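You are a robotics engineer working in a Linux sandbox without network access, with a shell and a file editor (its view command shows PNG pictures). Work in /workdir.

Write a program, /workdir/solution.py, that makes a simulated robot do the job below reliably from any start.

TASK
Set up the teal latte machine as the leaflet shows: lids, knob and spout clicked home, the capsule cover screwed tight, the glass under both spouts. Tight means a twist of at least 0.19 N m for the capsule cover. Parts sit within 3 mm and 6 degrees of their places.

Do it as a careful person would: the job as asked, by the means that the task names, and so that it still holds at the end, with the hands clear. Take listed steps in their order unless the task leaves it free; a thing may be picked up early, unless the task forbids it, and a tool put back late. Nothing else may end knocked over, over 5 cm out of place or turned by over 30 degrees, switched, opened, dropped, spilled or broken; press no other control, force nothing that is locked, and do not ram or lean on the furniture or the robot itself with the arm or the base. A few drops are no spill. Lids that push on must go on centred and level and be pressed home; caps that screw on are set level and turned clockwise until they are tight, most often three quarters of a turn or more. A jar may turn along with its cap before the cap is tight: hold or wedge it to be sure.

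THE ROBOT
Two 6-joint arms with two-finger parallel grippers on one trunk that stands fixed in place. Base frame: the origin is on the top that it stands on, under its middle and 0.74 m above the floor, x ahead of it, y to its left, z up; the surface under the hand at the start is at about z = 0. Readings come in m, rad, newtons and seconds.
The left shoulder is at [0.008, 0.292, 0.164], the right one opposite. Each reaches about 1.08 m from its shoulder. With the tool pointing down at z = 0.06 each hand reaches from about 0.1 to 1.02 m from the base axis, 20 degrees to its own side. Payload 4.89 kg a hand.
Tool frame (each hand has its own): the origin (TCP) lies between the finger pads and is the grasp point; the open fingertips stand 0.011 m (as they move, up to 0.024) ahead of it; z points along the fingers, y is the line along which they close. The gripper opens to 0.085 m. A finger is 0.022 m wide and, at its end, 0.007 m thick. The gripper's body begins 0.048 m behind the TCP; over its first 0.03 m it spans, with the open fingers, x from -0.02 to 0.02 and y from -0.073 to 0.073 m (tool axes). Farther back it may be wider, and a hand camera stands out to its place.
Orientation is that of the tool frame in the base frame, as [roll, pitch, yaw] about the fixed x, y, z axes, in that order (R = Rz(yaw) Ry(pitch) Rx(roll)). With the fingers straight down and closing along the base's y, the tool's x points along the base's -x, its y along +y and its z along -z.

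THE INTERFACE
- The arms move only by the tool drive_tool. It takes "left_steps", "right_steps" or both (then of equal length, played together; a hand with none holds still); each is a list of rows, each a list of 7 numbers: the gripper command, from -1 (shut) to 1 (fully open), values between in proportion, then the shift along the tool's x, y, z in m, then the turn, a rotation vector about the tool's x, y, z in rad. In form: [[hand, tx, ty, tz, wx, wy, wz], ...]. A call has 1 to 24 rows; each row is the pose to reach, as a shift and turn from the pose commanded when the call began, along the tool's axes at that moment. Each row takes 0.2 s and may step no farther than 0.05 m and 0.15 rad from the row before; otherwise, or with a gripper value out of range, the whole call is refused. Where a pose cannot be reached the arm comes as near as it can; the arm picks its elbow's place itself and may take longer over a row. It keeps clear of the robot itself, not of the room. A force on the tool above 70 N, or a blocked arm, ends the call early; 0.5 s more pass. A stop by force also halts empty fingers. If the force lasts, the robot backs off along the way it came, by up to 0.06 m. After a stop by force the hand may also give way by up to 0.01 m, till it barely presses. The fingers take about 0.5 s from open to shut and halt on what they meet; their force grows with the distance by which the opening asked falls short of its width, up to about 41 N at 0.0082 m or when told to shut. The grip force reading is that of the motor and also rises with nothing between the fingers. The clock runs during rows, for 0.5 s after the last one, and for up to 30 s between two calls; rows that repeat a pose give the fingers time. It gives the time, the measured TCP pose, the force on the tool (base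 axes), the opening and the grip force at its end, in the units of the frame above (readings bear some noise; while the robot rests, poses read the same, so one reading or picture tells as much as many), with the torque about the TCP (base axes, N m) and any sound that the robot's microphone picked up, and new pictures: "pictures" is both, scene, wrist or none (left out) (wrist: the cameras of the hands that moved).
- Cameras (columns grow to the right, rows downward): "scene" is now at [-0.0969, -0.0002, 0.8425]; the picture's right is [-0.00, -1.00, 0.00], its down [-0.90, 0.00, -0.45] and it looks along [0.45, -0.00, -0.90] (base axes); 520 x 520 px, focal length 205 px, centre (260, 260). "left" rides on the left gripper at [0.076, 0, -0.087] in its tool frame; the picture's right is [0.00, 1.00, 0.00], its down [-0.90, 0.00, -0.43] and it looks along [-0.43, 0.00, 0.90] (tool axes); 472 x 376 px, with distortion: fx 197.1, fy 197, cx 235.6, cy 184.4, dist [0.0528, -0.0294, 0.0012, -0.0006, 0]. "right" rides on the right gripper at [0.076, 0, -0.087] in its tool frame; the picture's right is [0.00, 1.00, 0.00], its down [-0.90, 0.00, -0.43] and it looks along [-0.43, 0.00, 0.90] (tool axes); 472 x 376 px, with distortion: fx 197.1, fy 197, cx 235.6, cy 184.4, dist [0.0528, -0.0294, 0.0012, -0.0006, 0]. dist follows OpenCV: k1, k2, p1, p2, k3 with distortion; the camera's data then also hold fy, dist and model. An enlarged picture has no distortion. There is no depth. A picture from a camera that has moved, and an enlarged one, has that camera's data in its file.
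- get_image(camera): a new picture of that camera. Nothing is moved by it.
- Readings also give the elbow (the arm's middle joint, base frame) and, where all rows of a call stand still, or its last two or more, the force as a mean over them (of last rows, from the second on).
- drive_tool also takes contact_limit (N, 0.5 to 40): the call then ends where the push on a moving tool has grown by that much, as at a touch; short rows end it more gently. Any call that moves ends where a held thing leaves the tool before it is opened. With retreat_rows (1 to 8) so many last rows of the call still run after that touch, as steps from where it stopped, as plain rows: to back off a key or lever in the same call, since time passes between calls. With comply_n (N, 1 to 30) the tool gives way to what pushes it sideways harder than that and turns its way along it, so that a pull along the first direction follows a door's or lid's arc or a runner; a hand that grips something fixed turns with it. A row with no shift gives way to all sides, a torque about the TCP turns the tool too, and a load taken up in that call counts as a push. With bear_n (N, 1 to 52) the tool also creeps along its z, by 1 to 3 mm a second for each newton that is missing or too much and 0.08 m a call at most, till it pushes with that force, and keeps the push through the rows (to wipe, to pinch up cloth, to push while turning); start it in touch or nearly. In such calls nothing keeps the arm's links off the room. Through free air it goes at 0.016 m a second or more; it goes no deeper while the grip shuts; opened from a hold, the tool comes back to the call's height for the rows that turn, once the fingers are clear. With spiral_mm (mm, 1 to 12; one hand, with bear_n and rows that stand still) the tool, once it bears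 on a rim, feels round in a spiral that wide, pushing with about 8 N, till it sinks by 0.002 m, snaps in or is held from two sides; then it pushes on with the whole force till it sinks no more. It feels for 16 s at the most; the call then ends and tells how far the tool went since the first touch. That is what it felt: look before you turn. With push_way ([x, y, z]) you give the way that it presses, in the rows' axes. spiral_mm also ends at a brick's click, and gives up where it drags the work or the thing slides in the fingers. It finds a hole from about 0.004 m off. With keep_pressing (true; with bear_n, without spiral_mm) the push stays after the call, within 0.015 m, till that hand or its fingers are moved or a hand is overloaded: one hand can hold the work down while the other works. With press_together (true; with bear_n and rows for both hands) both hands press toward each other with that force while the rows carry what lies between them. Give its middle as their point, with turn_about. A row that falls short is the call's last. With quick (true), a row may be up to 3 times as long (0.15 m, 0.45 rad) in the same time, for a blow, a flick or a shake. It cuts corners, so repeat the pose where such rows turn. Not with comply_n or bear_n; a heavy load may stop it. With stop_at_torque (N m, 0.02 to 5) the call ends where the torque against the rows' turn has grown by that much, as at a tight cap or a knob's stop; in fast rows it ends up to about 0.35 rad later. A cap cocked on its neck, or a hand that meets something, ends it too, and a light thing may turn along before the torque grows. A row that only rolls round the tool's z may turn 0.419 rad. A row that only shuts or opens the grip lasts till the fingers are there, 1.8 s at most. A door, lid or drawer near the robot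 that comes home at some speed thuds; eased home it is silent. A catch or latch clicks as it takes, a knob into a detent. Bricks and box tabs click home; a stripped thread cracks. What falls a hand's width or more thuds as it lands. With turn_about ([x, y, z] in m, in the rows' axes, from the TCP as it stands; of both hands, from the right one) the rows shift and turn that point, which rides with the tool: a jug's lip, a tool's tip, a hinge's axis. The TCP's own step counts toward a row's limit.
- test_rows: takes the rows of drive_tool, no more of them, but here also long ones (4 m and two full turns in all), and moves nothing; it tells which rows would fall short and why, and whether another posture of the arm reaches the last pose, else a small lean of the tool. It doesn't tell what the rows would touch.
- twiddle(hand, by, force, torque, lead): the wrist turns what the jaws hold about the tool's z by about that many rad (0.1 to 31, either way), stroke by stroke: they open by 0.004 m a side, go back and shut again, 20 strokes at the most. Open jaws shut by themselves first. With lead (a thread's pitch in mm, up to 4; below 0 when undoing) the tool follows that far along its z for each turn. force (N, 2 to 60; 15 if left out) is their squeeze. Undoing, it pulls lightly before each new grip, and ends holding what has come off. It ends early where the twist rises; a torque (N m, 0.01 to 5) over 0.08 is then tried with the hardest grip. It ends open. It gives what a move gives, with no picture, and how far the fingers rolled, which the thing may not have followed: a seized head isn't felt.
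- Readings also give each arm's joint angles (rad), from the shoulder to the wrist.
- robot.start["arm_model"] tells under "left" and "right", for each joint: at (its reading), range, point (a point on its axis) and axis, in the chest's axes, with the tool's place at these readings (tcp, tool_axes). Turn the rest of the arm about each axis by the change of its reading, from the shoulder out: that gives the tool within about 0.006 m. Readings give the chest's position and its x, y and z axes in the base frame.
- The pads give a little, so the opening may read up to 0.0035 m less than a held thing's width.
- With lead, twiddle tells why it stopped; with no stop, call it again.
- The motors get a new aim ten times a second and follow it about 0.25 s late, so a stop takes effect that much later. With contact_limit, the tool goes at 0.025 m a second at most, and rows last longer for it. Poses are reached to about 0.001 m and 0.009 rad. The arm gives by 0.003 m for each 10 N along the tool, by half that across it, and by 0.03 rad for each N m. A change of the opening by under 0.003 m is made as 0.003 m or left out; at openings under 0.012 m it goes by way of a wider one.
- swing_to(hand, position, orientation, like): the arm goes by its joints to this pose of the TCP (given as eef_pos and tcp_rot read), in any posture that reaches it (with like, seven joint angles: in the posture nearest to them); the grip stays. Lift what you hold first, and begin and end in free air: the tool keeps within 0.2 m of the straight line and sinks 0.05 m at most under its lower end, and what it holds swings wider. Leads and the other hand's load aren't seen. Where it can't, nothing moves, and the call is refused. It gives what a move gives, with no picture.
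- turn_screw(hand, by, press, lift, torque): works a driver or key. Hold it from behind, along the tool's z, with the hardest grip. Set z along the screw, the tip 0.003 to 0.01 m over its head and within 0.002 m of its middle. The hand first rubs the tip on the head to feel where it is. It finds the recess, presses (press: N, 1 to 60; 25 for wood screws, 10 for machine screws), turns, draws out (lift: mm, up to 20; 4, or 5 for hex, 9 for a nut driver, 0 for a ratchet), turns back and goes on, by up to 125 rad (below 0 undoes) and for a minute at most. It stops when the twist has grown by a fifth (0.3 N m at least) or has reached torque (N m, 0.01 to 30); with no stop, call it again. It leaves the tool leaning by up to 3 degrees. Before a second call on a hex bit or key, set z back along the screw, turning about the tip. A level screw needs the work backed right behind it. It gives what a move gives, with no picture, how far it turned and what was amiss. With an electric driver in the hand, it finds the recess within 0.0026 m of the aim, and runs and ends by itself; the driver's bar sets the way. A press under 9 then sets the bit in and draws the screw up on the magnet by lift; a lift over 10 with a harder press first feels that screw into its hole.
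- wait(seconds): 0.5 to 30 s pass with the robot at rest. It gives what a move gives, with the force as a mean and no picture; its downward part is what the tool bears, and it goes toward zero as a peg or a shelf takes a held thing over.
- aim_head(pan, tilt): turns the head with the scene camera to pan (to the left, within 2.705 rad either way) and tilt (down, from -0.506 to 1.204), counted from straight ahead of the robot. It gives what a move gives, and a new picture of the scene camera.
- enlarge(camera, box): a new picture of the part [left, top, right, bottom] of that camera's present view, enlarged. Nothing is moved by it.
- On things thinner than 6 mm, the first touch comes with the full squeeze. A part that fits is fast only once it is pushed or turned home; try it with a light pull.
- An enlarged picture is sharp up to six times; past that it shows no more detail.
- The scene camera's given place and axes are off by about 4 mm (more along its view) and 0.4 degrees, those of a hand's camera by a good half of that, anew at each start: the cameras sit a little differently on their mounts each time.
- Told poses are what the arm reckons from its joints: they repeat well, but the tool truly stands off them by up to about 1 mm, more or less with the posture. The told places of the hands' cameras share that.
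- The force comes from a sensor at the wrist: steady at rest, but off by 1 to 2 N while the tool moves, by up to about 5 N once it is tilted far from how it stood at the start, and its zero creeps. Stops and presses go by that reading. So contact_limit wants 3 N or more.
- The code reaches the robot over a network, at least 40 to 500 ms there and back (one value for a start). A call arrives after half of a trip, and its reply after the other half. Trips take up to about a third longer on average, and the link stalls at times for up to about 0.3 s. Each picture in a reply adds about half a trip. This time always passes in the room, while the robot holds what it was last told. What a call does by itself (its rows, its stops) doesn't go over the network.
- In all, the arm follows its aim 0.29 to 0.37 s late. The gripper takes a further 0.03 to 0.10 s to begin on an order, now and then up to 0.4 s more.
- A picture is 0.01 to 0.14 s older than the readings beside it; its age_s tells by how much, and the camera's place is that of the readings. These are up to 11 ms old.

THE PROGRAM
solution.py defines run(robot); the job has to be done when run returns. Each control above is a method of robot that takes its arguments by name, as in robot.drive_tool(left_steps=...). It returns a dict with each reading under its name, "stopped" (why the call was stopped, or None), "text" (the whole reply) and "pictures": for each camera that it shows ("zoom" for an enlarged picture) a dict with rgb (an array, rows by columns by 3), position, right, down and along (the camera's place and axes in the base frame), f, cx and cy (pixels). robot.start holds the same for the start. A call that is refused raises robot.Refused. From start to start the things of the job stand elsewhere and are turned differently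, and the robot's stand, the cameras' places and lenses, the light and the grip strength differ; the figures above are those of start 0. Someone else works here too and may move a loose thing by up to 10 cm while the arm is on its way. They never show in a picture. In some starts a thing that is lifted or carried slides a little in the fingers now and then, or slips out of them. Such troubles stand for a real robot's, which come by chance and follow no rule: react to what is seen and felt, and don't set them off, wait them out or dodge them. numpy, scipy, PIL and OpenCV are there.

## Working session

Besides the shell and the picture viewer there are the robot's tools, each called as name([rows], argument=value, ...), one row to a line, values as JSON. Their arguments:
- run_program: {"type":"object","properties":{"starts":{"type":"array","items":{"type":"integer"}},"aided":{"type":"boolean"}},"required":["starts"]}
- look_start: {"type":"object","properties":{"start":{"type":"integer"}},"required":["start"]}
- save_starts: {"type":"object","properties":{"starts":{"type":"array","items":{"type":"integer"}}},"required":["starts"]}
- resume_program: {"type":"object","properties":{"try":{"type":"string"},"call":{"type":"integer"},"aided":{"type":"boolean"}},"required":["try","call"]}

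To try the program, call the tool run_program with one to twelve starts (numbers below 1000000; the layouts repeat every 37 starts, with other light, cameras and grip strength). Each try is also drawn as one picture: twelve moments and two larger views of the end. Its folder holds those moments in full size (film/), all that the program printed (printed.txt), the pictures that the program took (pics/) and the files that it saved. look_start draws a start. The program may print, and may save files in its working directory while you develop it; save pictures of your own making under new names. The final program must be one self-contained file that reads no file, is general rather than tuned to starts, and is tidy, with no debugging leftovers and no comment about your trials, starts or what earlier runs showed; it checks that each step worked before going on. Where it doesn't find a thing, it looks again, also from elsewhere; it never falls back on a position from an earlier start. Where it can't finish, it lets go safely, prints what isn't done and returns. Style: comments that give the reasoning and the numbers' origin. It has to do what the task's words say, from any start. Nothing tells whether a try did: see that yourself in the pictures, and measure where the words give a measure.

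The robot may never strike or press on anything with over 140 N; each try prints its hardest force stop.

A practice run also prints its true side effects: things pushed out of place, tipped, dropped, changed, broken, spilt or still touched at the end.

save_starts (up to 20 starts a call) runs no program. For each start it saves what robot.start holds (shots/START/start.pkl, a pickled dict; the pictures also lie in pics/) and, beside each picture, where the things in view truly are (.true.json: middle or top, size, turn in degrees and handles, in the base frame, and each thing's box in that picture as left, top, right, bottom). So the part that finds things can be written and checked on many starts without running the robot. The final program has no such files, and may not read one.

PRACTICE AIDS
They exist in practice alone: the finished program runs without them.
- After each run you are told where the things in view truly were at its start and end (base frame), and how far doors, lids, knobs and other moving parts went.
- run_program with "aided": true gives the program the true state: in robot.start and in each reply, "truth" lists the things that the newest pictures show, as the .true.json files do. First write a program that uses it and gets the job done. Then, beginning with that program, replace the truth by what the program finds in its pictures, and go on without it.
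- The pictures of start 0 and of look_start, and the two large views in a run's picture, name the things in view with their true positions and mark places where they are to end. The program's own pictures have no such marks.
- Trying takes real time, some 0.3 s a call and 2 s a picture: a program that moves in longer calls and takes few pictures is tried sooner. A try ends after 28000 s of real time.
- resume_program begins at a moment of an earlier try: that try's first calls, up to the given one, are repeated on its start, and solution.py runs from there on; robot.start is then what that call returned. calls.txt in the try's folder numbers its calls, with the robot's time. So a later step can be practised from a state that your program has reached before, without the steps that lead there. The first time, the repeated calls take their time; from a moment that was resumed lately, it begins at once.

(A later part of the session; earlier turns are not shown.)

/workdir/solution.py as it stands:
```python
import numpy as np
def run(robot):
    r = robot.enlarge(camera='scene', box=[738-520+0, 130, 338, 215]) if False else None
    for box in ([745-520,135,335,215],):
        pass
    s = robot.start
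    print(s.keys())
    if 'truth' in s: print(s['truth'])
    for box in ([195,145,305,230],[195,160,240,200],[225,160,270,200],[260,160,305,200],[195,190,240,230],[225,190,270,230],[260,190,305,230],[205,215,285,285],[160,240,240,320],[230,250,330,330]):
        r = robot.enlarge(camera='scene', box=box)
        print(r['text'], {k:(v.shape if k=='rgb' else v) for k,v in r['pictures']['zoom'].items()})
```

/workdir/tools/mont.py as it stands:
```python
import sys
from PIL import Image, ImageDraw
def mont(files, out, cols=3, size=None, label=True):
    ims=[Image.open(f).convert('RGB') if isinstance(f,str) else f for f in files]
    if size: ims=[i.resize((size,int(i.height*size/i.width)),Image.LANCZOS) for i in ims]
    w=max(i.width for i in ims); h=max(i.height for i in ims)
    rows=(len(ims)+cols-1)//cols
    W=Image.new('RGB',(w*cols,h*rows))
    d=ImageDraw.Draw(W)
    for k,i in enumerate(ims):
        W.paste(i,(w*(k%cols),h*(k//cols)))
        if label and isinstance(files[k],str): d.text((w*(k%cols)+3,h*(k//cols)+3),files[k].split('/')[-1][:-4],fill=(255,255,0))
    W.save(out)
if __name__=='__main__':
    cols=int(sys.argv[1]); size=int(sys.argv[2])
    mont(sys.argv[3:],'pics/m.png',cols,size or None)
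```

View /workdir/pics/leaf.png

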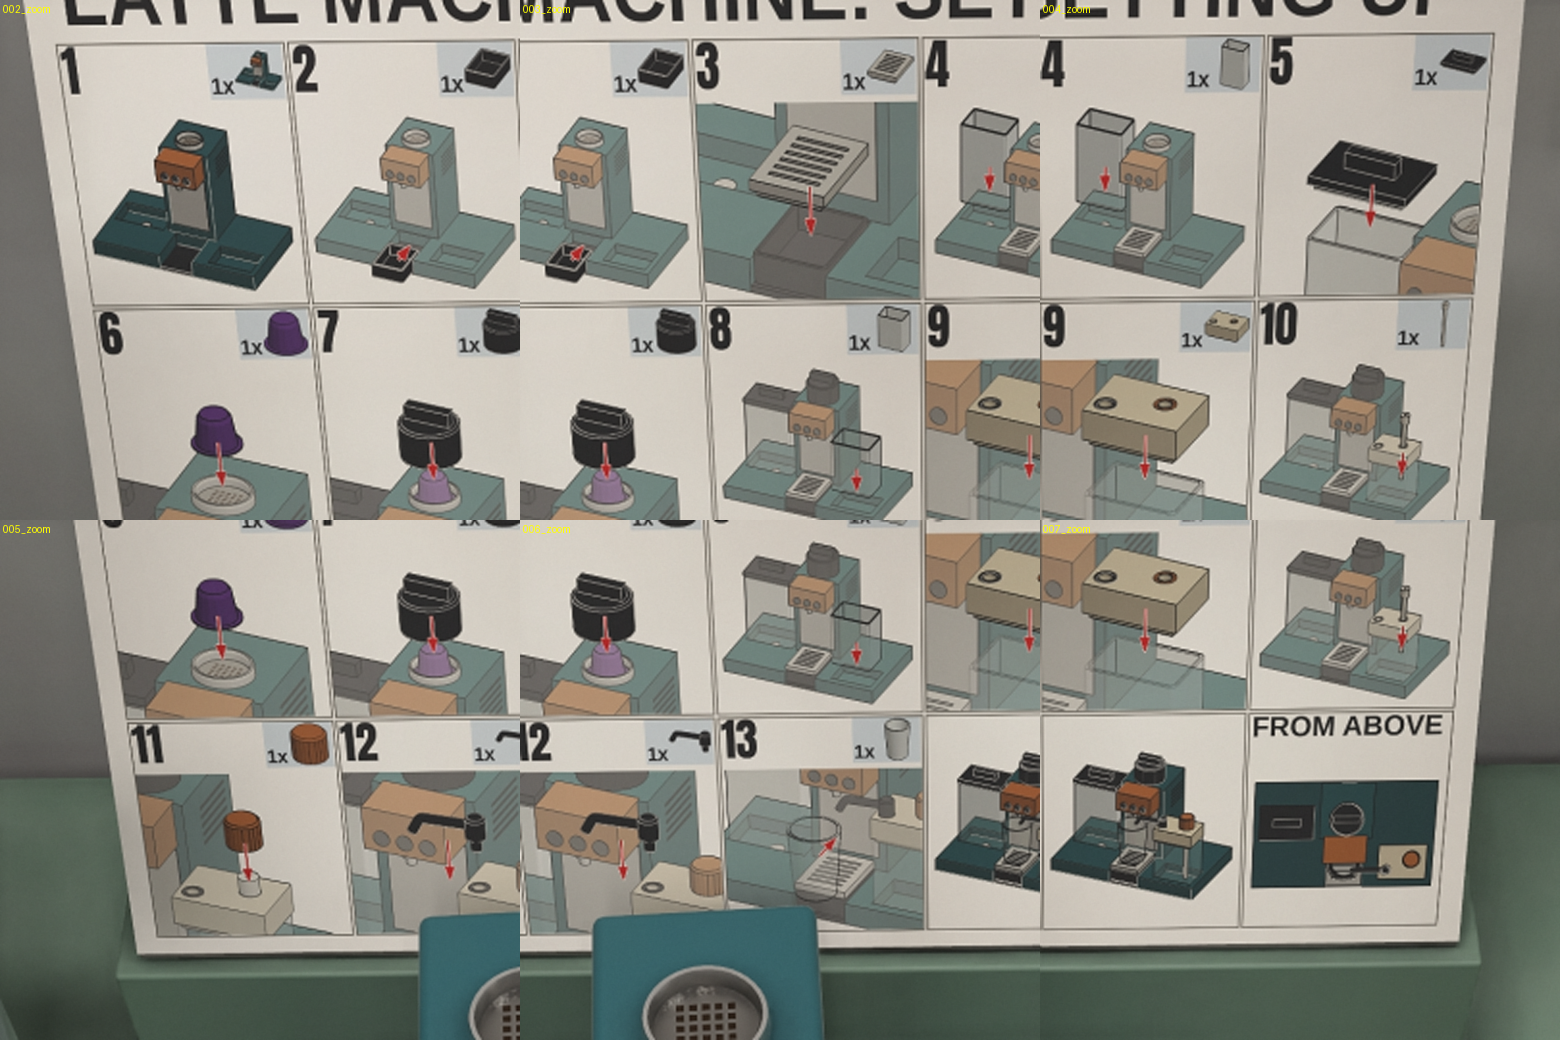

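View /workdir/pics/m.png

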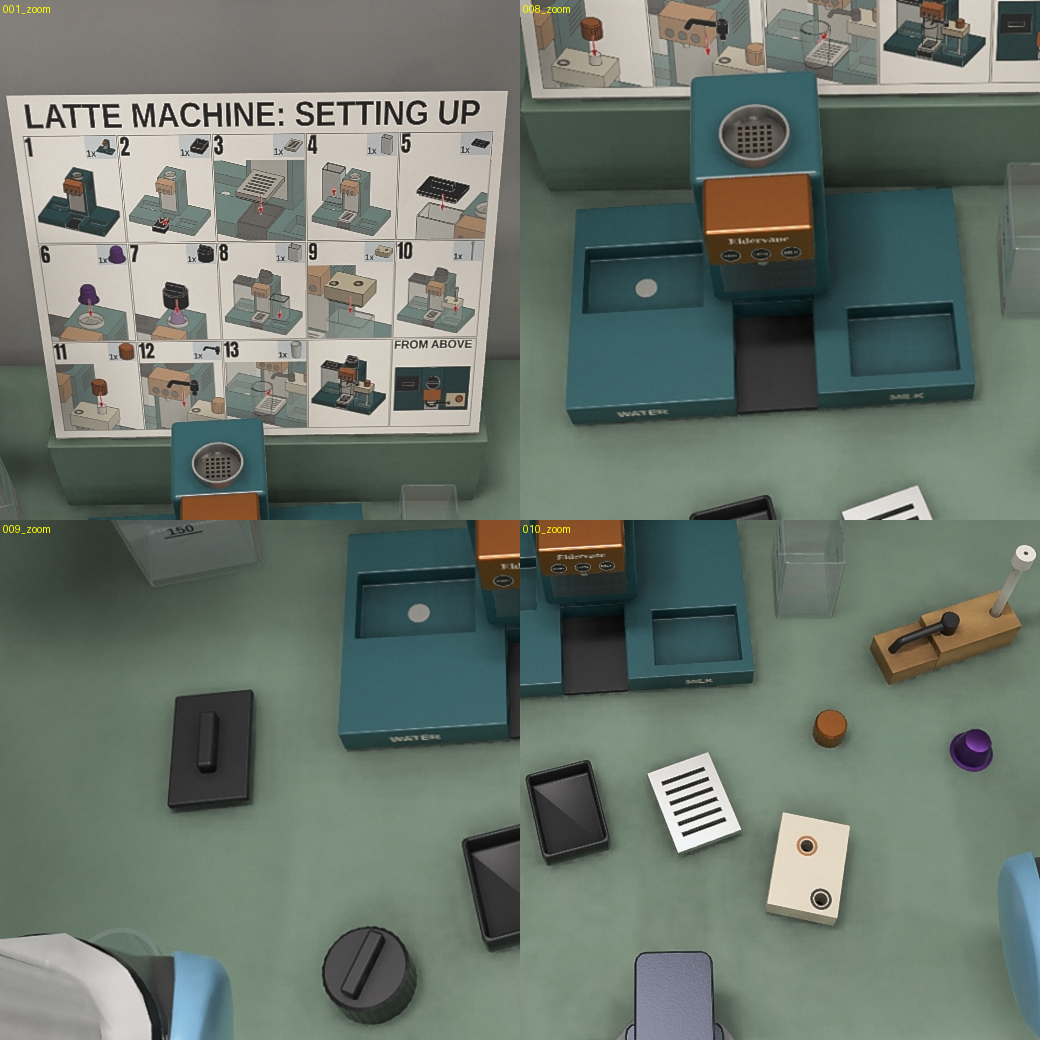

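```bash
cd /workdir; python3 -c "
import json,pickle,glob,collections
D=collections.defaultdict(dict)
for i in range(12):
    for f in glob.glob(f'shots/{i}/pics/*.true.json'):
        for t in json.load(open(f))['things']:
            D[t['name']][i]=t
for n,d in D.items():
    if n.startswith('letter') : continue
    print(n, set(tuple(t['size']) for t in d.values()), set(k for t in d.values() for k in t))
    print('   ', ' '.join(f\"{i}:({t['centre'][0]:.3f},{t['centre'][1]:.3f},{t['yaw']:.0f})\" for i,t in d.items()))
for i in range(12):
    s=pickle.load(open(f'shots/{i}/start.pkl','rb'))
    p=s['pictures']
    print(i,s['left_eef_pos'],s['right_eef_pos'],s['left_tcp_rot'],s['chest position'],s['chest axes'][0],s['head pan, tilt'],p['scene']['position'],p['scene']['f'],p['left']['f'],p['right']['f'],p['left']['rgb'].shape)
"
```

```text
teal latte machine {(0.286, 0.17, 0.183)} {'yaw', 'box', 'name', 'foot_top_z', 'tilt', 'centre', 'size'}
    0:(0.373,-0.061,-94) 1:(0.397,-0.015,-91) 2:(0.357,0.035,-91) 3:(0.373,0.084,-93) 4:(0.345,0.083,-90) 5:(0.407,0.072,-87) 6:(0.395,0.083,-90) 7:(0.385,0.027,-90) 8:(0.306,-0.015,-88) 9:(0.421,-0.066,-90) 10:(0.351,-0.010,-91) 11:(0.406,0.102,-87)
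small drip tray {(0.056, 0.074, 0.024)} {'yaw', 'box', 'name', 'foot_top_z', 'tilt', 'centre', 'size'}
    0:(0.122,-0.079,-168) 1:(0.400,0.210,13) 2:(0.186,0.398,-25) 3:(0.455,0.301,-48) 4:(0.381,0.349,-28) 5:(0.209,0.085,105) 6:(0.231,0.304,171) 7:(0.171,0.298,87) 8:(0.204,0.197,-115) 9:(0.142,0.161,-168) 10:(0.370,0.405,-63) 11:(0.428,0.465,33)
drip grid {(0.056, 0.074, 0.014)} {'yaw', 'box', 'name', 'foot_top_z', 'tilt', 'centre', 'size'}
    0:(0.526,0.214,114) 1:(0.138,0.123,-12) 2:(0.174,0.046,-155) 3:(0.201,0.177,-137) 4:(0.053,0.105,-126) 5:(0.217,-0.019,-70) 6:(0.216,0.191,-106) 7:(0.119,-0.094,123) 8:(0.402,0.263,-13) 9:(0.252,-0.001,-113) 10:(0.172,0.292,-68)
tall water tank {(0.085, 0.054, 0.14)} {'yaw', 'box', 'name', 'foot_top_z', 'tilt', 'centre', 'size'}
    0:(0.259,0.342,-142) 1:(0.337,0.421,115) 2:(0.413,0.285,167) 3:(0.545,0.469,26) 4:(0.543,0.410,28) 5:(0.490,0.337,102) 6:(0.400,0.317,168) 7:(0.512,0.283,-120) 8:(0.308,0.213,-75) 9:(0.398,0.177,-93) 10:(0.410,0.256,-180) 11:(0.346,0.341,44)
short milk container {(0.075, 0.054, 0.095)} {'yaw', 'box', 'name', 'foot_top_z', 'tilt', 'centre', 'size'}
    0:(0.468,-0.384,72) 1:(0.242,-0.334,-25) 2:(0.379,-0.230,174) 3:(0.518,-0.206,-8) 4:(0.475,-0.208,-56) 5:(0.435,-0.127,0) 6:(0.438,-0.155,18) 7:(0.307,-0.350,97) 8:(0.064,-0.163,-138) 9:(0.490,-0.362,-57) 10:(0.125,-0.080,163) 11:(0.443,-0.108,-90)
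suction tube {(0.016, 0.016, 0.125)} {'yaw', 'box', 'name', 'foot_top_z', 'tilt', 'centre', 'size'}
    0:(0.273,-0.353,-79) 1:(0.342,-0.299,-86) 2:(0.296,-0.272,-84) 3:(0.259,-0.203,-120) 4:(0.227,-0.209,-98) 5:(0.381,-0.293,-71) 6:(0.308,-0.223,-81) 7:(0.271,-0.246,-89) 8:(0.213,-0.319,-84) 9:(0.240,-0.307,-106) 10:(0.204,-0.310,-121) 11:(0.328,-0.203,-81)
latte glass {(0.055, 0.055, 0.076)} {'yaw', 'box', 'name', 'foot_top_z', 'tilt', 'centre', 'size'}
    0:(0.171,0.129,-28) 1:(0.223,0.138,163) 2:(0.074,0.236,91) 3:(0.378,0.516,-31) 6:(0.239,0.100,100) 7:(0.371,0.255,26) 8:(0.164,0.296,147) 9:(0.308,0.164,-48) 10:(0.152,0.076,179) 11:(0.526,0.413,-59)
water tank lid {(0.086, 0.055, 0.026)} {'yaw', 'box', 'name', 'foot_top_z', 'tilt', 'centre', 'size'}
    0:(0.461,0.332,-142) 1:(0.509,0.303,-126) 2:(0.360,0.414,68) 3:(0.365,0.409,-94) 4:(0.073,0.290,126) 5:(0.315,0.303,-174) 6:(0.476,0.439,4) 7:(0.177,0.109,177) 8:(0.388,0.396,-138) 9:(0.533,0.257,139) 10:(0.519,0.377,-40)
capsule cover {(0.055, 0.055, 0.046)} {'yaw', 'box', 'name', 'foot_top_z', 'tilt', 'centre', 'size'}
    0:(0.222,0.027,-92) 1:(0.265,0.239,126) 2:(0.193,0.187,152) 3:(0.313,0.308,151) 4:(0.192,0.010,-81) 5:(0.149,0.175,159) 6:(0.154,0.083,56) 7:(0.210,0.005,-43) 8:(0.065,0.089,-151) 9:(0.120,-0.108,82) 10:(0.296,0.288,-116) 11:(0.263,0.125,-19)
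frothing lid {(0.076, 0.055, 0.03)} {'yaw', 'box', 'name', 'foot_top_z', 'tilt', 'centre', 'size'}
    0:(0.366,-0.378,92) 1:(0.221,-0.078,-42) 2:(0.143,-0.241,161) 3:(0.386,-0.233,95) 4:(0.332,-0.194,44) 5:(0.157,-0.109,-13) 6:(0.156,-0.030,43) 7:(0.469,-0.316,134) 8:(0.320,-0.340,-113) 9:(0.355,-0.293,88) 10:(0.387,-0.345,-177) 11:(0.450,-0.252,-29)
froth knob {(0.028, 0.028, 0.022)} {'yaw', 'box', 'name', 'foot_top_z', 'tilt', 'centre', 'size'}
    0:(0.251,-0.424,-26) 1:(0.344,-0.417,-25) 2:(0.390,-0.349,-83) 3:(0.402,-0.150,-21) 4:(0.205,-0.054,100) 5:(0.282,-0.139,-66) 6:(0.376,-0.260,161) 7:(0.174,-0.201,72) 8:(0.429,-0.283,117) 9:(0.141,-0.011,-64) 10:(0.198,-0.170,-64) 11:(0.165,-0.026,173)
milk spout {(0.064, 0.016, 0.03)} {'yaw', 'box', 'name', 'foot_top_z', 'tilt', 'centre', 'size'}
    0:(0.259,-0.282,-79) 1:(0.337,-0.227,-86) 2:(0.288,-0.200,-84) 3:(0.295,-0.141,-120) 4:(0.237,-0.137,-98) 5:(0.358,-0.224,-71) 6:(0.297,-0.151,-81) 7:(0.270,-0.173,-89) 8:(0.206,-0.247,-84) 9:(0.260,-0.237,-106) 10:(0.241,-0.248,-121) 11:(0.317,-0.132,-81)
leaflet {(0.42, 0.193, 0.265)} {'yaw', 'box', 'name', 'foot_top_z', 'tilt', 'centre', 'size'}
    0:(0.624,-0.070,-90) 1:(0.624,-0.020,-90) 2:(0.579,0.031,-90) 3:(0.624,0.080,-90) 4:(0.568,0.074,-91) 5:(0.624,0.030,-90) 6:(0.624,0.080,-90) 7:(0.623,-0.024,-88) 8:(0.519,-0.027,-89) 9:(0.624,-0.070,-90) 10:(0.574,-0.020,-90) 11:(0.624,0.080,-90)
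purple coffee capsule {(0.037, 0.037, 0.026)} {'yaw', 'box', 'name', 'foot_top_z', 'tilt', 'centre', 'size'}
    1:(0.449,-0.221,-43) 2:(0.182,-0.101,102) 3:(0.085,0.220,44) 4:(0.199,0.117,127) 5:(0.263,-0.261,-55) 6:(0.206,-0.183,61) 7:(0.438,-0.175,145) 8:(0.171,0.033,124) 9:(0.259,-0.126,157) 10:(0.188,0.162,-131) 11:(0.218,0.012,-8)
drying block {(0.125, 0.04, 0.036)} {'yaw', 'box', 'name', 'foot_top_z', 'tilt', 'centre', 'size'}
    1:(0.339,-0.252,-86) 3:(0.282,-0.163,-120) 4:(0.234,-0.163,-98) 5:(0.366,-0.249,-71) 10:(0.227,-0.270,-121)
0 [0.5567, 0.0721, 0.3692] [0.5105, -0.3538, 0.3639] [-3.141, 0.0, -3.141] [-0.0, -0.0001, 0.164] [1.0, 0.0004, 0.0] [-0.003, 1.108] [-9.690e-02 -2.000e-04  8.425e-01] 204.9 197.1 197.1 (376, 472, 3)
1 [0.5286, 0.1889, 0.378] [0.5047, -0.2446, 0.3834] [3.14, 0.002, 3.141] [-0.0001, 0.0001, 0.164] [1.0, 0.0, 0.0] [0.08, 1.089] [-0.0958  0.0052  0.8438] 201.0 197.1 197.1 (376, 472, 3)
2 [0.4408, 0.1761, 0.3011] [0.5133, -0.2821, 0.3018] [-3.141, 0.0, -3.141] [0.0, 0.0002, 0.164] [1.0, 0.0, 0.0] [0.103, 1.045] [-0.093   0.0069  0.8466] 250.2 197.1 197.1 (376, 472, 3)
3 [0.4858, 0.4305, 0.395] [0.5506, -0.108, 0.3059] [-3.142, 0.0, -3.141] [0.0001, 0.0001, 0.1641] [1.0, 0.0004, 0.0] [0.223, 0.972] [-0.0897  0.0159  0.8517] 252.4 197.1 197.1 (376, 472, 3)
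4 [0.6134, 0.342, 0.3497] [0.5427, -0.142, 0.3061] [-3.142, 0.0, -3.141] [0.0001, 0.0001, 0.164] [1.0, 0.0, 0.0] [0.246, 1.126] [-0.1     0.0151  0.8415] 238.4 197.1 197.1 (376, 472, 3)
5 [0.4859, 0.2809, 0.3762] [0.6533, -0.2818, 0.2719] [3.142, -0.002, 3.141] [-0.0001, 0.0001, 0.1641] [1.0, 0.0, 0.0] [-0.019, 1.051] [-0.0929 -0.0013  0.8463] 202.3 197.1 197.1 (376, 472, 3)
6 [0.4704, 0.3065, 0.3942] [0.5907, -0.1897, 0.3433] [-3.141, 0.0, 3.141] [0.0001, 0.0001, 0.164] [1.0, 0.0, 0.0] [0.246, 1.1] [-0.0982  0.0154  0.843 ] 225.3 197.1 197.1 (376, 472, 3)
7 [0.5087, 0.2362, 0.349] [0.5386, -0.2652, 0.3701] [3.141, 0.0, -3.141] [0.0, -0.0, 0.1641] [1.0, 0.0, 0.0] [0.054, 1.007] [-0.0902  0.0037  0.8492] 225.1 197.1 197.1 (376, 472, 3)
8 [0.4707, 0.0638, 0.405] [0.513, -0.282, 0.4056] [-3.141, -0.002, 3.141] [-0.0002, -0.0, 0.1642] [1.0, 0.0, 0.0] [-0.003, 1.166] [-1.01e-01 -1.00e-04  8.39e-01] 195.0 197.1 197.1 (376, 472, 3)
9 [0.4666, 0.0838, 0.3657] [0.5326, -0.5334, 0.4014] [-3.141, -0.002, -3.14] [0.0, 0.0001, 0.1639] [1.0, 0.0004, 0.0] [-0.208, 0.949] [-0.0881 -0.0152  0.8533] 195.0 197.1 197.1 (376, 472, 3)
10 [0.5234, 0.2016, 0.3728] [0.5137, -0.2248, 0.3356] [3.141, 0.0, 3.141] [-0.0001, 0.0001, 0.164] [1.0, 0.0, 0.0] [0.072, 1.169] [-0.1015  0.0041  0.8388] 255.5 197.1 197.1 (376, 472, 3)
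11 [0.6183, 0.3659, 0.3033] [0.6529, -0.2822, 0.3025] [3.141, 0.0, 3.141] [0.0, 0.0, 0.1637] [1.0, 0.0, 0.0] [0.278, 1.038] [-0.0948  0.0185  0.847 ] 262.3 197.1 197.1 (376, 472, 3)
```

```bash
cd /workdir; mkdir -p dev; cat > dev/xlib.py <<'EOF'
import numpy as np, pickle, math
from scipy.spatial.transform import Rotation as Rot
def rz(a): return Rot.from_euler('z',a).as_matrix()
def ry(a): return Rot.from_euler('y',a).as_matrix()
def rx(a): return Rot.from_euler('x',a).as_matrix()
DOWN=np.diag([-1.,1.,-1.])
def tool(yaw=0., tilt=0.):
    return rz(math.radians(yaw))@ry(-math.radians(tilt))@DOWN
class X:
    def __init__(s,robot):
        s.r=robot; s.last=dict(robot.start); s.grip={'left':1.,'right':1.}; s.log=[]; s.truth={}
        s.take(robot.start)
    def take(s,r):
        s.last.update({k:v for k,v in r.items()})
        for t in r.get('truth',[]) or []: s.truth[t['name']]=t
        return r
    def pose(s,h): return np.array(s.last[h+'_eef_pos']), Rot.from_euler('xyz',s.last[h+'_tcp_rot']).as_matrix()
    def move(s,h,p,R=None,grip=None,step=0.045,rstep=0.14,hold=0,quiet=False,**kw):
        p=np.array(p,float)
        if grip is not None: s.grip[h]=grip
        while True:
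            p0,R0=s.pose(h)
            if R is None: R=R0
            d=R0.T@(p-p0); w=Rot.from_matrix(R0.T@R).as_rotvec()
            n=max(1,int(math.ceil(max(np.linalg.norm(d)/step,np.linalg.norm(w)/rstep))))
            m=min(n,24-hold)
            rows=[[s.grip[h],*map(float,d*k/n),*map(float,w*k/n)] for k in range(1,m+1)]
            rows+=[rows[-1]]*hold
            r=s.take(s.r.drive_tool(**{h+'_steps':rows},**kw))
            if r['stopped'] or m==n: break
        p1,R1=s.pose(h)
        if not quiet or r['stopped']:
            print(f"t={r['time']:.1f} {h} ->{np.round(p,4)} err {np.round((p1-p)*1000,1)} rot {np.round(np.degrees(Rot.from_matrix(R1@R.T).as_rotvec()),2)} F {r[h+'_contact_force']} M {r[h+'_moment']} w {r[h+'_gripper_width']} ff {r[h+'_finger_force']} stop={r['stopped']}", s.extra(r))
        return r
    def extra(s,r):
        return [l for l in r['text'].split('\n') if not l.startswith(('left_','right_','time','chest','head pan'))]
    def rec(s,r,h,tag):
        for c,p in r['pictures'].items():
            s.log.append(dict(p,cam=h,kind=c,tag=tag,pose=s.pose(h) if h!='scene' else None,truth=dict(s.truth),width=s.last.get(h+'_gripper_width')))
    def pic(s,h,tag=''):
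        r=s.take(s.r.get_image(camera=h)); s.rec(r,h,tag); return r['pictures'][h]
    def campose(s,h):
        p,R=s.pose(h)
        C=np.array([[0,1,0],[-0.9022,0,-0.4312],[-0.4312,0,0.9022]]).T
        return p+R@[0.0753,0,-0.0873], R@C
    def zoom(s,h,pt,half,tag=''):
        if h=='scene':
            P=s.scene; c=P['position']; A=np.array([P['right'],P['down'],P['along']]).T; f,cx,cy=P['f'],260,260; asp=1; W=H=520
        else:
            c,A=s.campose(h); f,cx,cy=197.1,235.6,184.4; asp=376/472; W,H=472,376
        q=A.T@(np.array(pt)-c); u=cx+f*q[0]/q[2]; v=cy+f*q[1]/q[2]; hh=f*half/q[2]; hw=hh/asp
        box=[max(0,u-hw),max(0,v-hh),min(W,u+hw),min(H,v+hh)]
        r=s.take(s.r.enlarge(camera=h,box=[int(round(b)) for b in box])); s.rec(r,h,tag)
        return r['pictures']['zoom']
    def lookat(s,h,pt,dist,yaw,tilt):
        R=tool(yaw,tilt)
        p=np.array(pt)-R@np.array([-0.4312,0,0.9022])*dist-R@[0.0753,0,-0.0873]
        return s.move(h,p,R)
    def save(s,name='log.pkl'):
        pickle.dump(s.log,open(name,'wb'))
EOF
cat > dev/e1.py <<'EOF'
def run(robot):
    x=X(robot); x.scene=robot.start['pictures']['scene']
    T=x.truth
    M=np.array(T['teal latte machine']['centre'])
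    r=x.move('left',[0.35,0.25,0.36],tool(0)); print(r['text'])
    r=x.move('right',[0.35,-0.35,0.36],tool(0))
    for yaw,tilt,dist in ((0,0,0.3),(0,-25,0.3),(-60,-10,0.3),(-110,-10,0.3),(60,-10,0.3),(0,25,0.3)):
        x.lookat('left',[M[0]-0.02,M[1],0.11],dist,yaw,tilt)
        print(x.last['left_joint angles'])
        x.pic('left','machine')
        x.zoom('left',[M[0]-0.02,M[1],0.06],0.14,'machine')
        x.zoom('left',[M[0],M[1]+0.01,0.16],0.06,'machine')
        x.zoom('left',[M[0],M[1]+0.09,0.02],0.07,'machine')
        x.zoom('left',[M[0]-0.04,M[1]-0.09,0.02],0.07,'machine')
    # the gripper seen from the other hand
    x.move('left',[0.3,0.08,0.30],tool(0))
    x.move('right',[0.3,-0.2,0.33],tool(90,64.5))
    x.pic('right','gripper'); x.zoom('right',[0.28,0.08,0.39],0.12,'gripper')
    x.move('left',[0.3,0.12,0.30],tool(90))
    x.pic('right','gripper'); x.zoom('right',[0.3,0.1,0.39],0.12,'gripper')
    x.move('left',[0.3,0.12,0.30],tool(90),grip=-1,hold=4)
    x.zoom('right',[0.3,0.1,0.35],0.07,'gripper'); x.pic('left','fingers')
    x.pic('scene')
    x.save()
EOF
cat dev/xlib.py dev/e1.py > solution.py
```

```text
(no output)
```

run_program(starts=[5], aided=true)

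```text
start 5: the program ran to its end; ended at 53 s after 49 calls; force stops 0; side effects: none; picture: runs/003_start5/film.png
truly, at the start (base frame, m): teal latte machine middle [0.407, 0.072, 0.092], turned -87.0 degrees; small drip tray middle [0.209, 0.085, 0.012], turned 105.0 degrees; drip grid middle [0.217, -0.019, 0.007], turned -70.0 degrees; tall water tank middle [0.49, 0.337, 0.07], turned 102.0 degrees; purple coffee capsule middle [0.263, -0.261, 0.013], turned -55.0 degrees; short milk container middle [0.435, -0.127, 0.048], turned 0.0 degrees; suction tube middle [0.381, -0.293, 0.069], turned -71.0 degrees; water tank lid middle [0.315, 0.303, 0.013], turned -174.0 degrees; capsule cover middle [0.149, 0.175, 0.023], turned 159.0 degrees; frothing lid middle [0.157, -0.109, 0.015], turned -13.0 degrees; froth knob middle [0.282, -0.139, 0.011], turned -66.0 degrees; milk spout middle [0.358, -0.224, 0.038], turned -71.0 degrees; leaflet middle [0.624, 0.03, 0.233], turned -90.0 degrees; letter d middle [0.443, -0.446, 0.038], turned -90.0 degrees; letter e middle [0.443, -0.492, 0.038], turned -90.0 degrees; drying block middle [0.366, -0.249, 0.018], turned -71.0 degrees
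truly, at the end (base frame, m): teal latte machine middle [0.407, 0.072, 0.092], turned -87.0 degrees; small drip tray middle [0.209, 0.085, 0.012], turned 105.0 degrees; drip grid middle [0.217, -0.019, 0.007], turned -70.0 degrees; tall water tank middle [0.49, 0.337, 0.07], turned 102.0 degrees; purple coffee capsule middle [0.263, -0.261, 0.013], turned -55.0 degrees; short milk container middle [0.435, -0.127, 0.048], turned 0.0 degrees; latte glass middle [0.136, 0.315, 0.038], turned -4.0 degrees; water tank lid middle [0.315, 0.303, 0.013], turned -174.0 degrees; capsule cover middle [0.149, 0.175, 0.023], turned 159.0 degrees; frothing lid middle [0.157, -0.109, 0.015], turned -13.0 degrees; froth knob middle [0.282, -0.139, 0.011], turned -66.0 degrees; milk spout middle [0.358, -0.224, 0.038], turned -71.0 degrees; drying block middle [0.366, -0.249, 0.018], turned -71.0 degrees; leaflet middle [0.624, 0.03, 0.233], turned -90.0 degrees; letter h middle [0.387, -0.446, 0.038], turned -90.0 degrees; letter i middle [0.387, -0.492, 0.038], turned -90.0 degrees
ints allow a turn about the tool's z of: [3.142, -2.793]"]
t=6.4 left ->[0.3329 0.072  0.2934] err [-0.7 -0.5 -0.9] rot [ 0.32  0.06 -0.02] F [-0.2, -0.1, -0.3] M [-0.01, -0.03, -0.01] w 0.0851 ff 0.0 stop=None ["left joints allow a turn about the tool's z of: [3.665, -2.443]"]
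[0.602, -0.157, 0.0, 1.852, 1.691, 1.574, 0.6]
t=10.9 left ->[0.4155 0.072  0.299 ] err [0.9 0.9 1. ] rot [-0.45 -0.42  0.  ] F [-1.1, -0.5, -0.6] M [0.04, -0.08, -0.07] w 0.0851 ff 0.1 stop=None ["left joints allow a turn about the tool's z of: [3.316, -2.618]"]
[0.41, 0.175, 0.0, 1.457, 1.237, 1.396, 0.374]
t=16.3 left ->[0.3763 0.0905 0.3   ] err [ 0.1  0.1 -0.3] rot [ 0.07  0.27 -0.04] F [-0.3, -0.4, 0.7] M [0.03, -0.02, -0.01] w 0.0851 ff 0.0 stop=None ["left joints allow a turn about the tool's z of: [2.443, -3.491]"]
[0.552, -0.021, 0.0, 1.682, 1.501, 1.651, -0.489]
t=21.6 left ->[0.3943 0.0921 0.3   ] err [ 0.1 -0.1  0.5] rot [ 0.05 -0.11 -0.  ] F [-1.8, 0.1, 0.1] M [-0.04, -0.23, -0.05] w 0.0851 ff 0.1 stop=None ["left joints allow a turn about the tool's z of: [1.571, -4.363]"]
[0.578, -0.049, 0.0, 1.737, 1.649, 1.742, -1.34]
t=29.6 left ->[0.3763 0.0535 0.3   ] err [-0.4 -0.3 -0.6] rot [-0.18  0.21 -0.11] F [-0.2, -0.3, 0.0] M [0.02, 0.01, 0.0] w 0.0851 ff 0.0 stop=None ["left joints allow a turn about the tool's z of: [4.538, -1.396]"]
[0.485, -0.086, 0.0, 1.782, 1.688, 1.391, 1.531]
t=35.0 left ->[0.2605 0.072  0.2533] err [ 0.5 -0.3 -0.2] rot [0.02 0.02 0.22] F [0.3, 0.3, 0.9] M [-0.07, 0.13, 0.02] w 0.0851 ff 0.0 stop=None ["left joints allow a turn about the tool's z of: [3.84, -2.094]"]
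[0.916, -0.316, 0.0, 2.204, 2.164, 1.913, 0.871]
t=39.5 left ->[0.3  0.08 0.3 ] err [-0.5  0.2  1.1] rot [-0.09 -0.11  0.09] F [-0.1, -0.5, -0.4] M [0.04, 0.01, 0.01] w 0.0851 ff 0.0 stop=None ["left joints allow a turn about the tool's z of: [3.665, -2.269]"]
t=43.4 right ->[ 0.3  -0.2   0.33] err [-0.6  0.2 -0.2] rot [ 0.19 -0.04  0.02] F [0.2, 0.6, -0.5] M [-0.03, -0.03, -0.02] w 0.0851 ff 0.1 stop=None ["right joints allow a turn about the tool's z of: [5.585, -0.349]"]
t=47.9 left ->[0.3  0.12 0.3 ] err [ 0.2  0.1 -0.8] rot [ 0.17 -0.03 -0.13] F [-0.1, -0.5, 0.2] M [0.04, -0.02, 0.0] w 0.0851 ff 0.1 stop=None ["left joints allow a turn about the tool's z of: [5.061, -0.873]"]
t=51.0 left ->[0.3  0.12 0.3 ] err [0.4 0.  0. ] rot [ 0.23 -0.03 -0.3 ] F [0.0, -0.6, 0.3] M [0.05, 0.01, -0.01] w 0.0 ff 34.7 stop=None ["left joints allow a turn about the tool's z of: [5.061, -0.873]"]
```

```bash
cd /workdir; head -30 runs/003_start5/printed.txt; ls runs/003_start5 runs/003_start5/pics | tr '\n' ' '; python3 tools/mont.py 3 0 $(ls runs/003_start5/pics/*.png | tail -7)
```

```text
t=1.6 left ->[0.35 0.25 0.36] err [-0.4 -0.1  0.1] rot [ 0.09 -0.11  0.02] F [-0.1, -0.5, 0.1] M [0.07, 0.01, 0.0] w 0.0851 ff 0.1 stop=None ["left joints allow a turn about the tool's z of: [3.142, -2.793]"]
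time: 1.6
left_eef_pos: [0.3496, 0.2499, 0.3601]
left_tcp_rot: [3.14, 0.002, 3.142]
left_contact_force: [-0.1, -0.5, 0.1]
left_moment: [0.07, 0.01, 0.0]
left_gripper_width: 0.0851
left_finger_force: 0.1
left_joint angles: [0.122, -0.438, 0.0, 1.874, 1.436, 1.573, 0.122]
left_elbow: [-0.12, 0.4352, 0.5488]
right_eef_pos: [0.6533, -0.2817, 0.2718]
right_tcp_rot: [-3.141, 0.0, -3.142]
right_contact_force: [0.0, 0.3, 0.3]
right_moment: [-0.04, -0.01, 0.0]
right_gripper_width: 0.0851
right_finger_force: 0.1
right_joint angles: [0.007, 0.255, 0.0, 1.473, 1.728, 1.571, 0.007]
right_elbow: [0.1669, -0.412, 0.5751]
left joints allow a turn about the tool's z of: [3.142, -2.793]
chest position: [-0.0001, 0.0001, 0.1641]
chest axes: [[1.0, 0.0001, 0.0], [-0.0001, 1.0, 0.0], [0.0, 0.0, 1.0]]
head pan, tilt: [-0.019, 1.051]
t=4.4 right ->[ 0.35 -0.35  0.36] err [-0.1 -0.6 -0.1] rot [-0.03 -0.11 -0.02] F [0.4, -0.8, 0.0] M [0.14, 0.04, 0.02] w 0.0851 ff 0.1 stop=None ["right joints allow a turn about the tool's z of: [3.142, -2.793]"]
t=6.4 left ->[0.3329 0.072  0.2934] err [-0.7 -0.5 -0.9] rot [ 0.32  0.06 -0.02] F [-0.2, -0.1, -0.3] M [-0.01, -0.03, -0.01] w 0.0851 ff 0.0 stop=None ["left joints allow a turn about the tool's z of: [3.665, -2.443]"]
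[0.602, -0.157, 0.0, 1.852, 1.691, 1.574, 0.6]
t=10.9 left ->[0.4155 0.072  0.299 ] err [0.9 0.9 1. ] rot [-0.45 -0.42  0.  ] F [-1.1, -0.5, -0.6] M [0.04, -0.08, -0.07] w 0.0851 ff 0.1 stop=None ["left joints allow a turn about the tool's z of: [3.316, -2.618]"]
[0.41, 0.175, 0.0, 1.457, 1.237, 1.396, 0.374]
t=16.3 left ->[0.3763 0.0905 0.3   ] err [ 0.1  0.1 -0.3] rot [ 0.07  0.27 -0.04] F [-0.3, -0.4, 0.7] M [0.03, -0.02, -0.01] w 0.0851 ff 0.0 stop=None ["left joints allow a turn about the tool's z of: [2.443, -3.491]"]
[0.552, -0.021, 0.0, 1.682, 1.501, 1.651, -0.489]
t=21.6 left ->[0.3943 0.0921 0.3   ] err [ 0.1 -0.1  0.5] rot [ 0.05 -0.11 -0.  ] F [-1.8, 0.1, 0.1] M [-0.04, -0.23, -0.05] w 0.0851 ff 0.1 stop=None ["left joints allow a turn about the tool's z of: [1.571, -4.363]"]
runs/003_start5: calls.txt film film.png log.pkl pics printed.txt solution.py  runs/003_start5/pics: 000_left.json 000_left.png 000_right.json 000_right.png 000_scene.json 000_scene.png 005_left.json 005_left.png 006_zoom.json 006_zoom.png 007_zoom.json 007_zoom.png 008_zoom.json 008_zoom.png 009_zoom.json 009_zoom.png 011_left.json 011_left.png 013_zoom.json 013_zoom.png 014_zoom.json 014_zoom.png 015_zoom.json 015_zoom.png 016_zoom.json 016_zoom.png 018_left.json 018_left.png 020_zoom.json 020_zoom.png 021_zoom.json 021_zoom.png 022_zoom.json 022_zoom.png 023_zoom.json 023_zoom.png 025_left.json 025_left.png 027_zoom.json 027_zoom.png 028_zoom.json 028_zoom.png 029_zoom.json 029_zoom.png 030_zoom.json 030_zoom.png 033_left.json 033_left.png 034_zoom.json 034_zoom.png 035_zoom.json 035_zoom.png 036_zoom.json 036_zoom.png 037_zoom.json 037_zoom.png 040_left.json 040_left.png 041_zoom.json 041_zoom.png 042_zoom.json 042_zoom.png 043_zoom.json 043_zoom.png 044_zoom.json 044_zoom.png 048_right.json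 048_right.png 049_zoom.json 049_zoom.png 051_right.json 051_right.png 052_zoom.json 052_zoom.png 055_zoom.json 055_zoom.png 056_left.json 056_left.png 057_scene.json 057_scene.png 
```

View /workdir/pics/m.png

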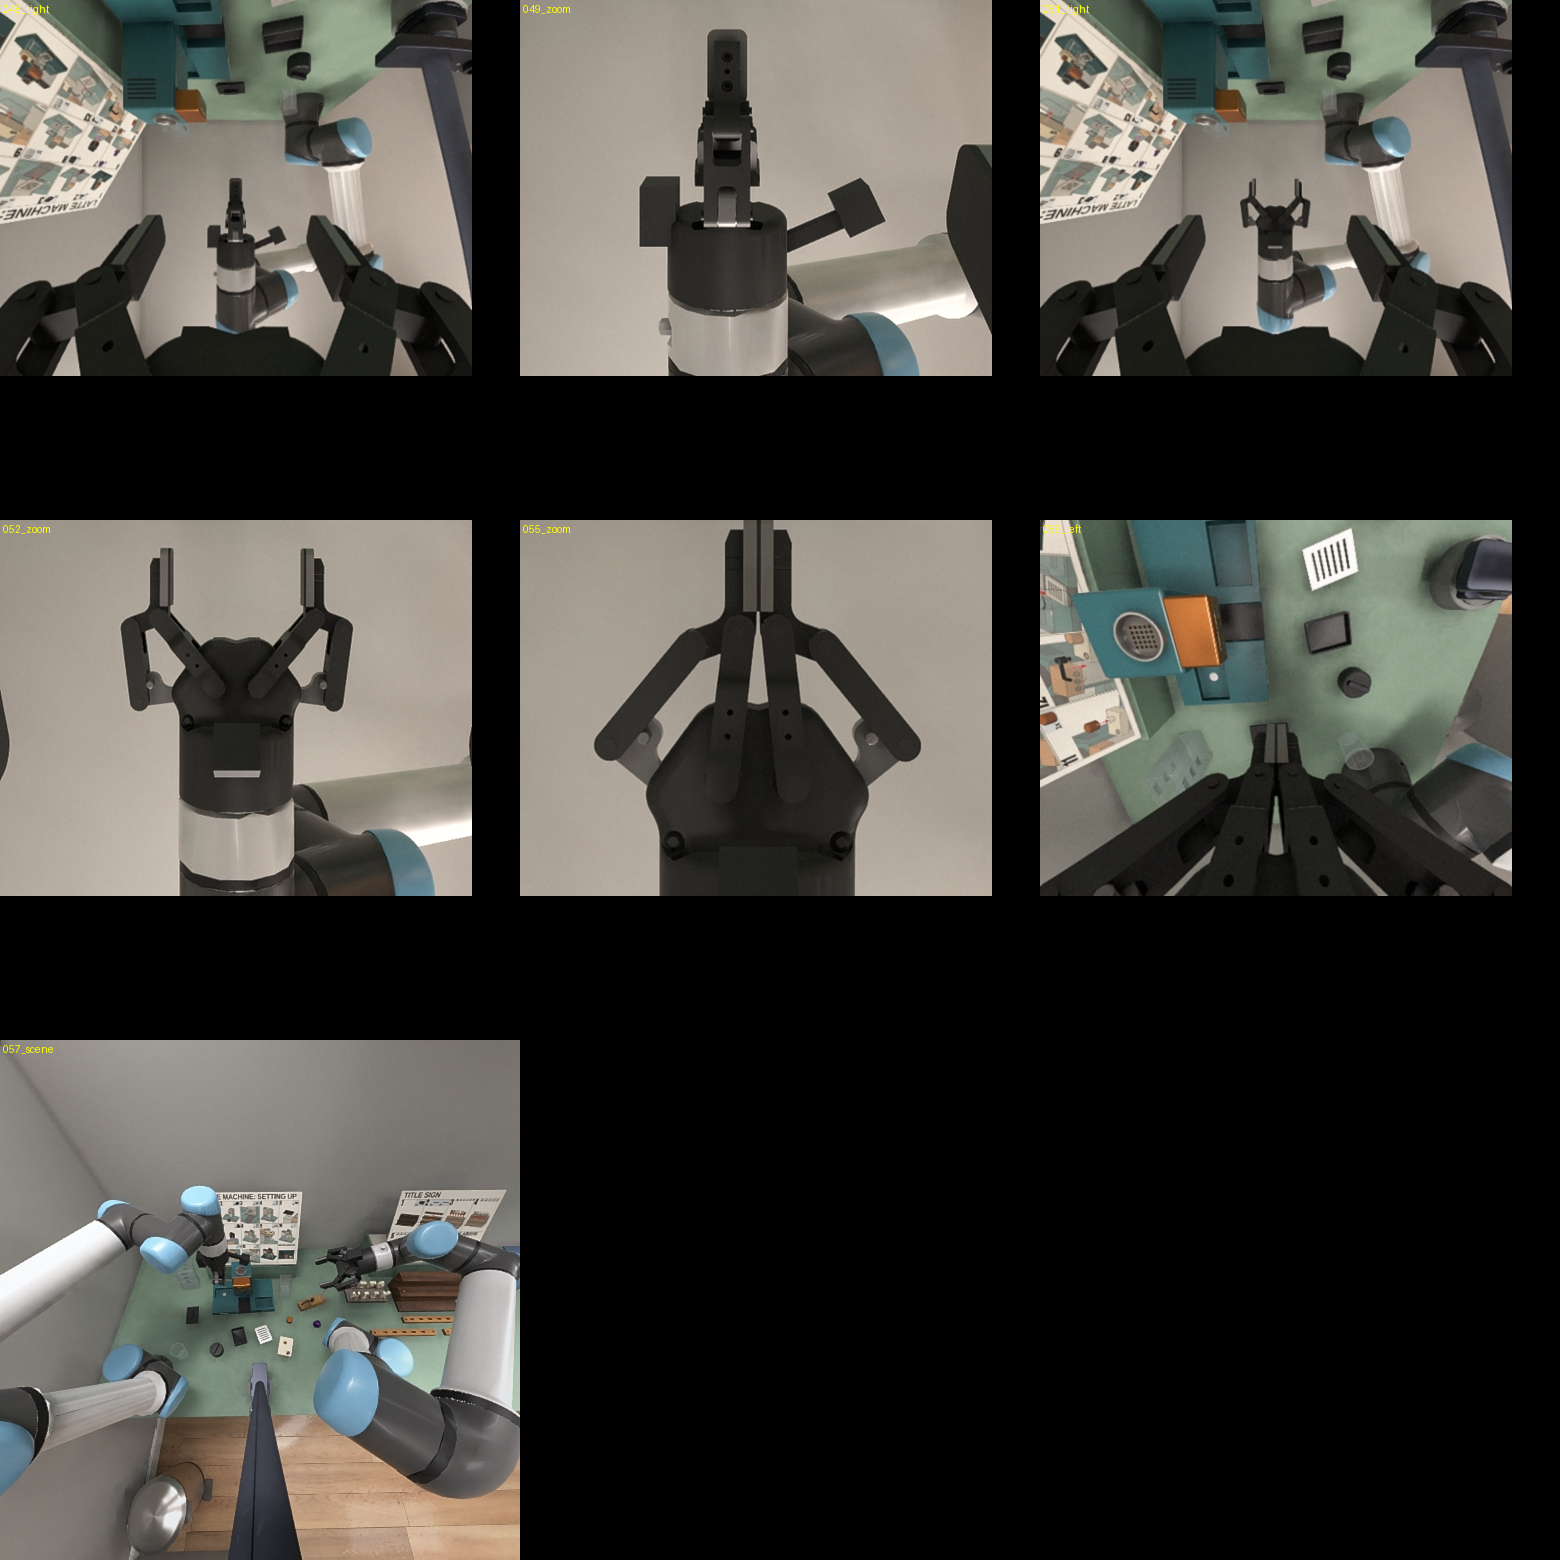

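```bash
cd /workdir; cd runs/003_start5/pics; python3 /workdir/tools/mont.py 2>/dev/null; cd /workdir; python3 tools/mont.py 4 0 $(ls runs/003_start5/pics/*zoom.png | head -24 | sed -n '1,4p;9,12p;17,24p')
```

```text
(no output)
```

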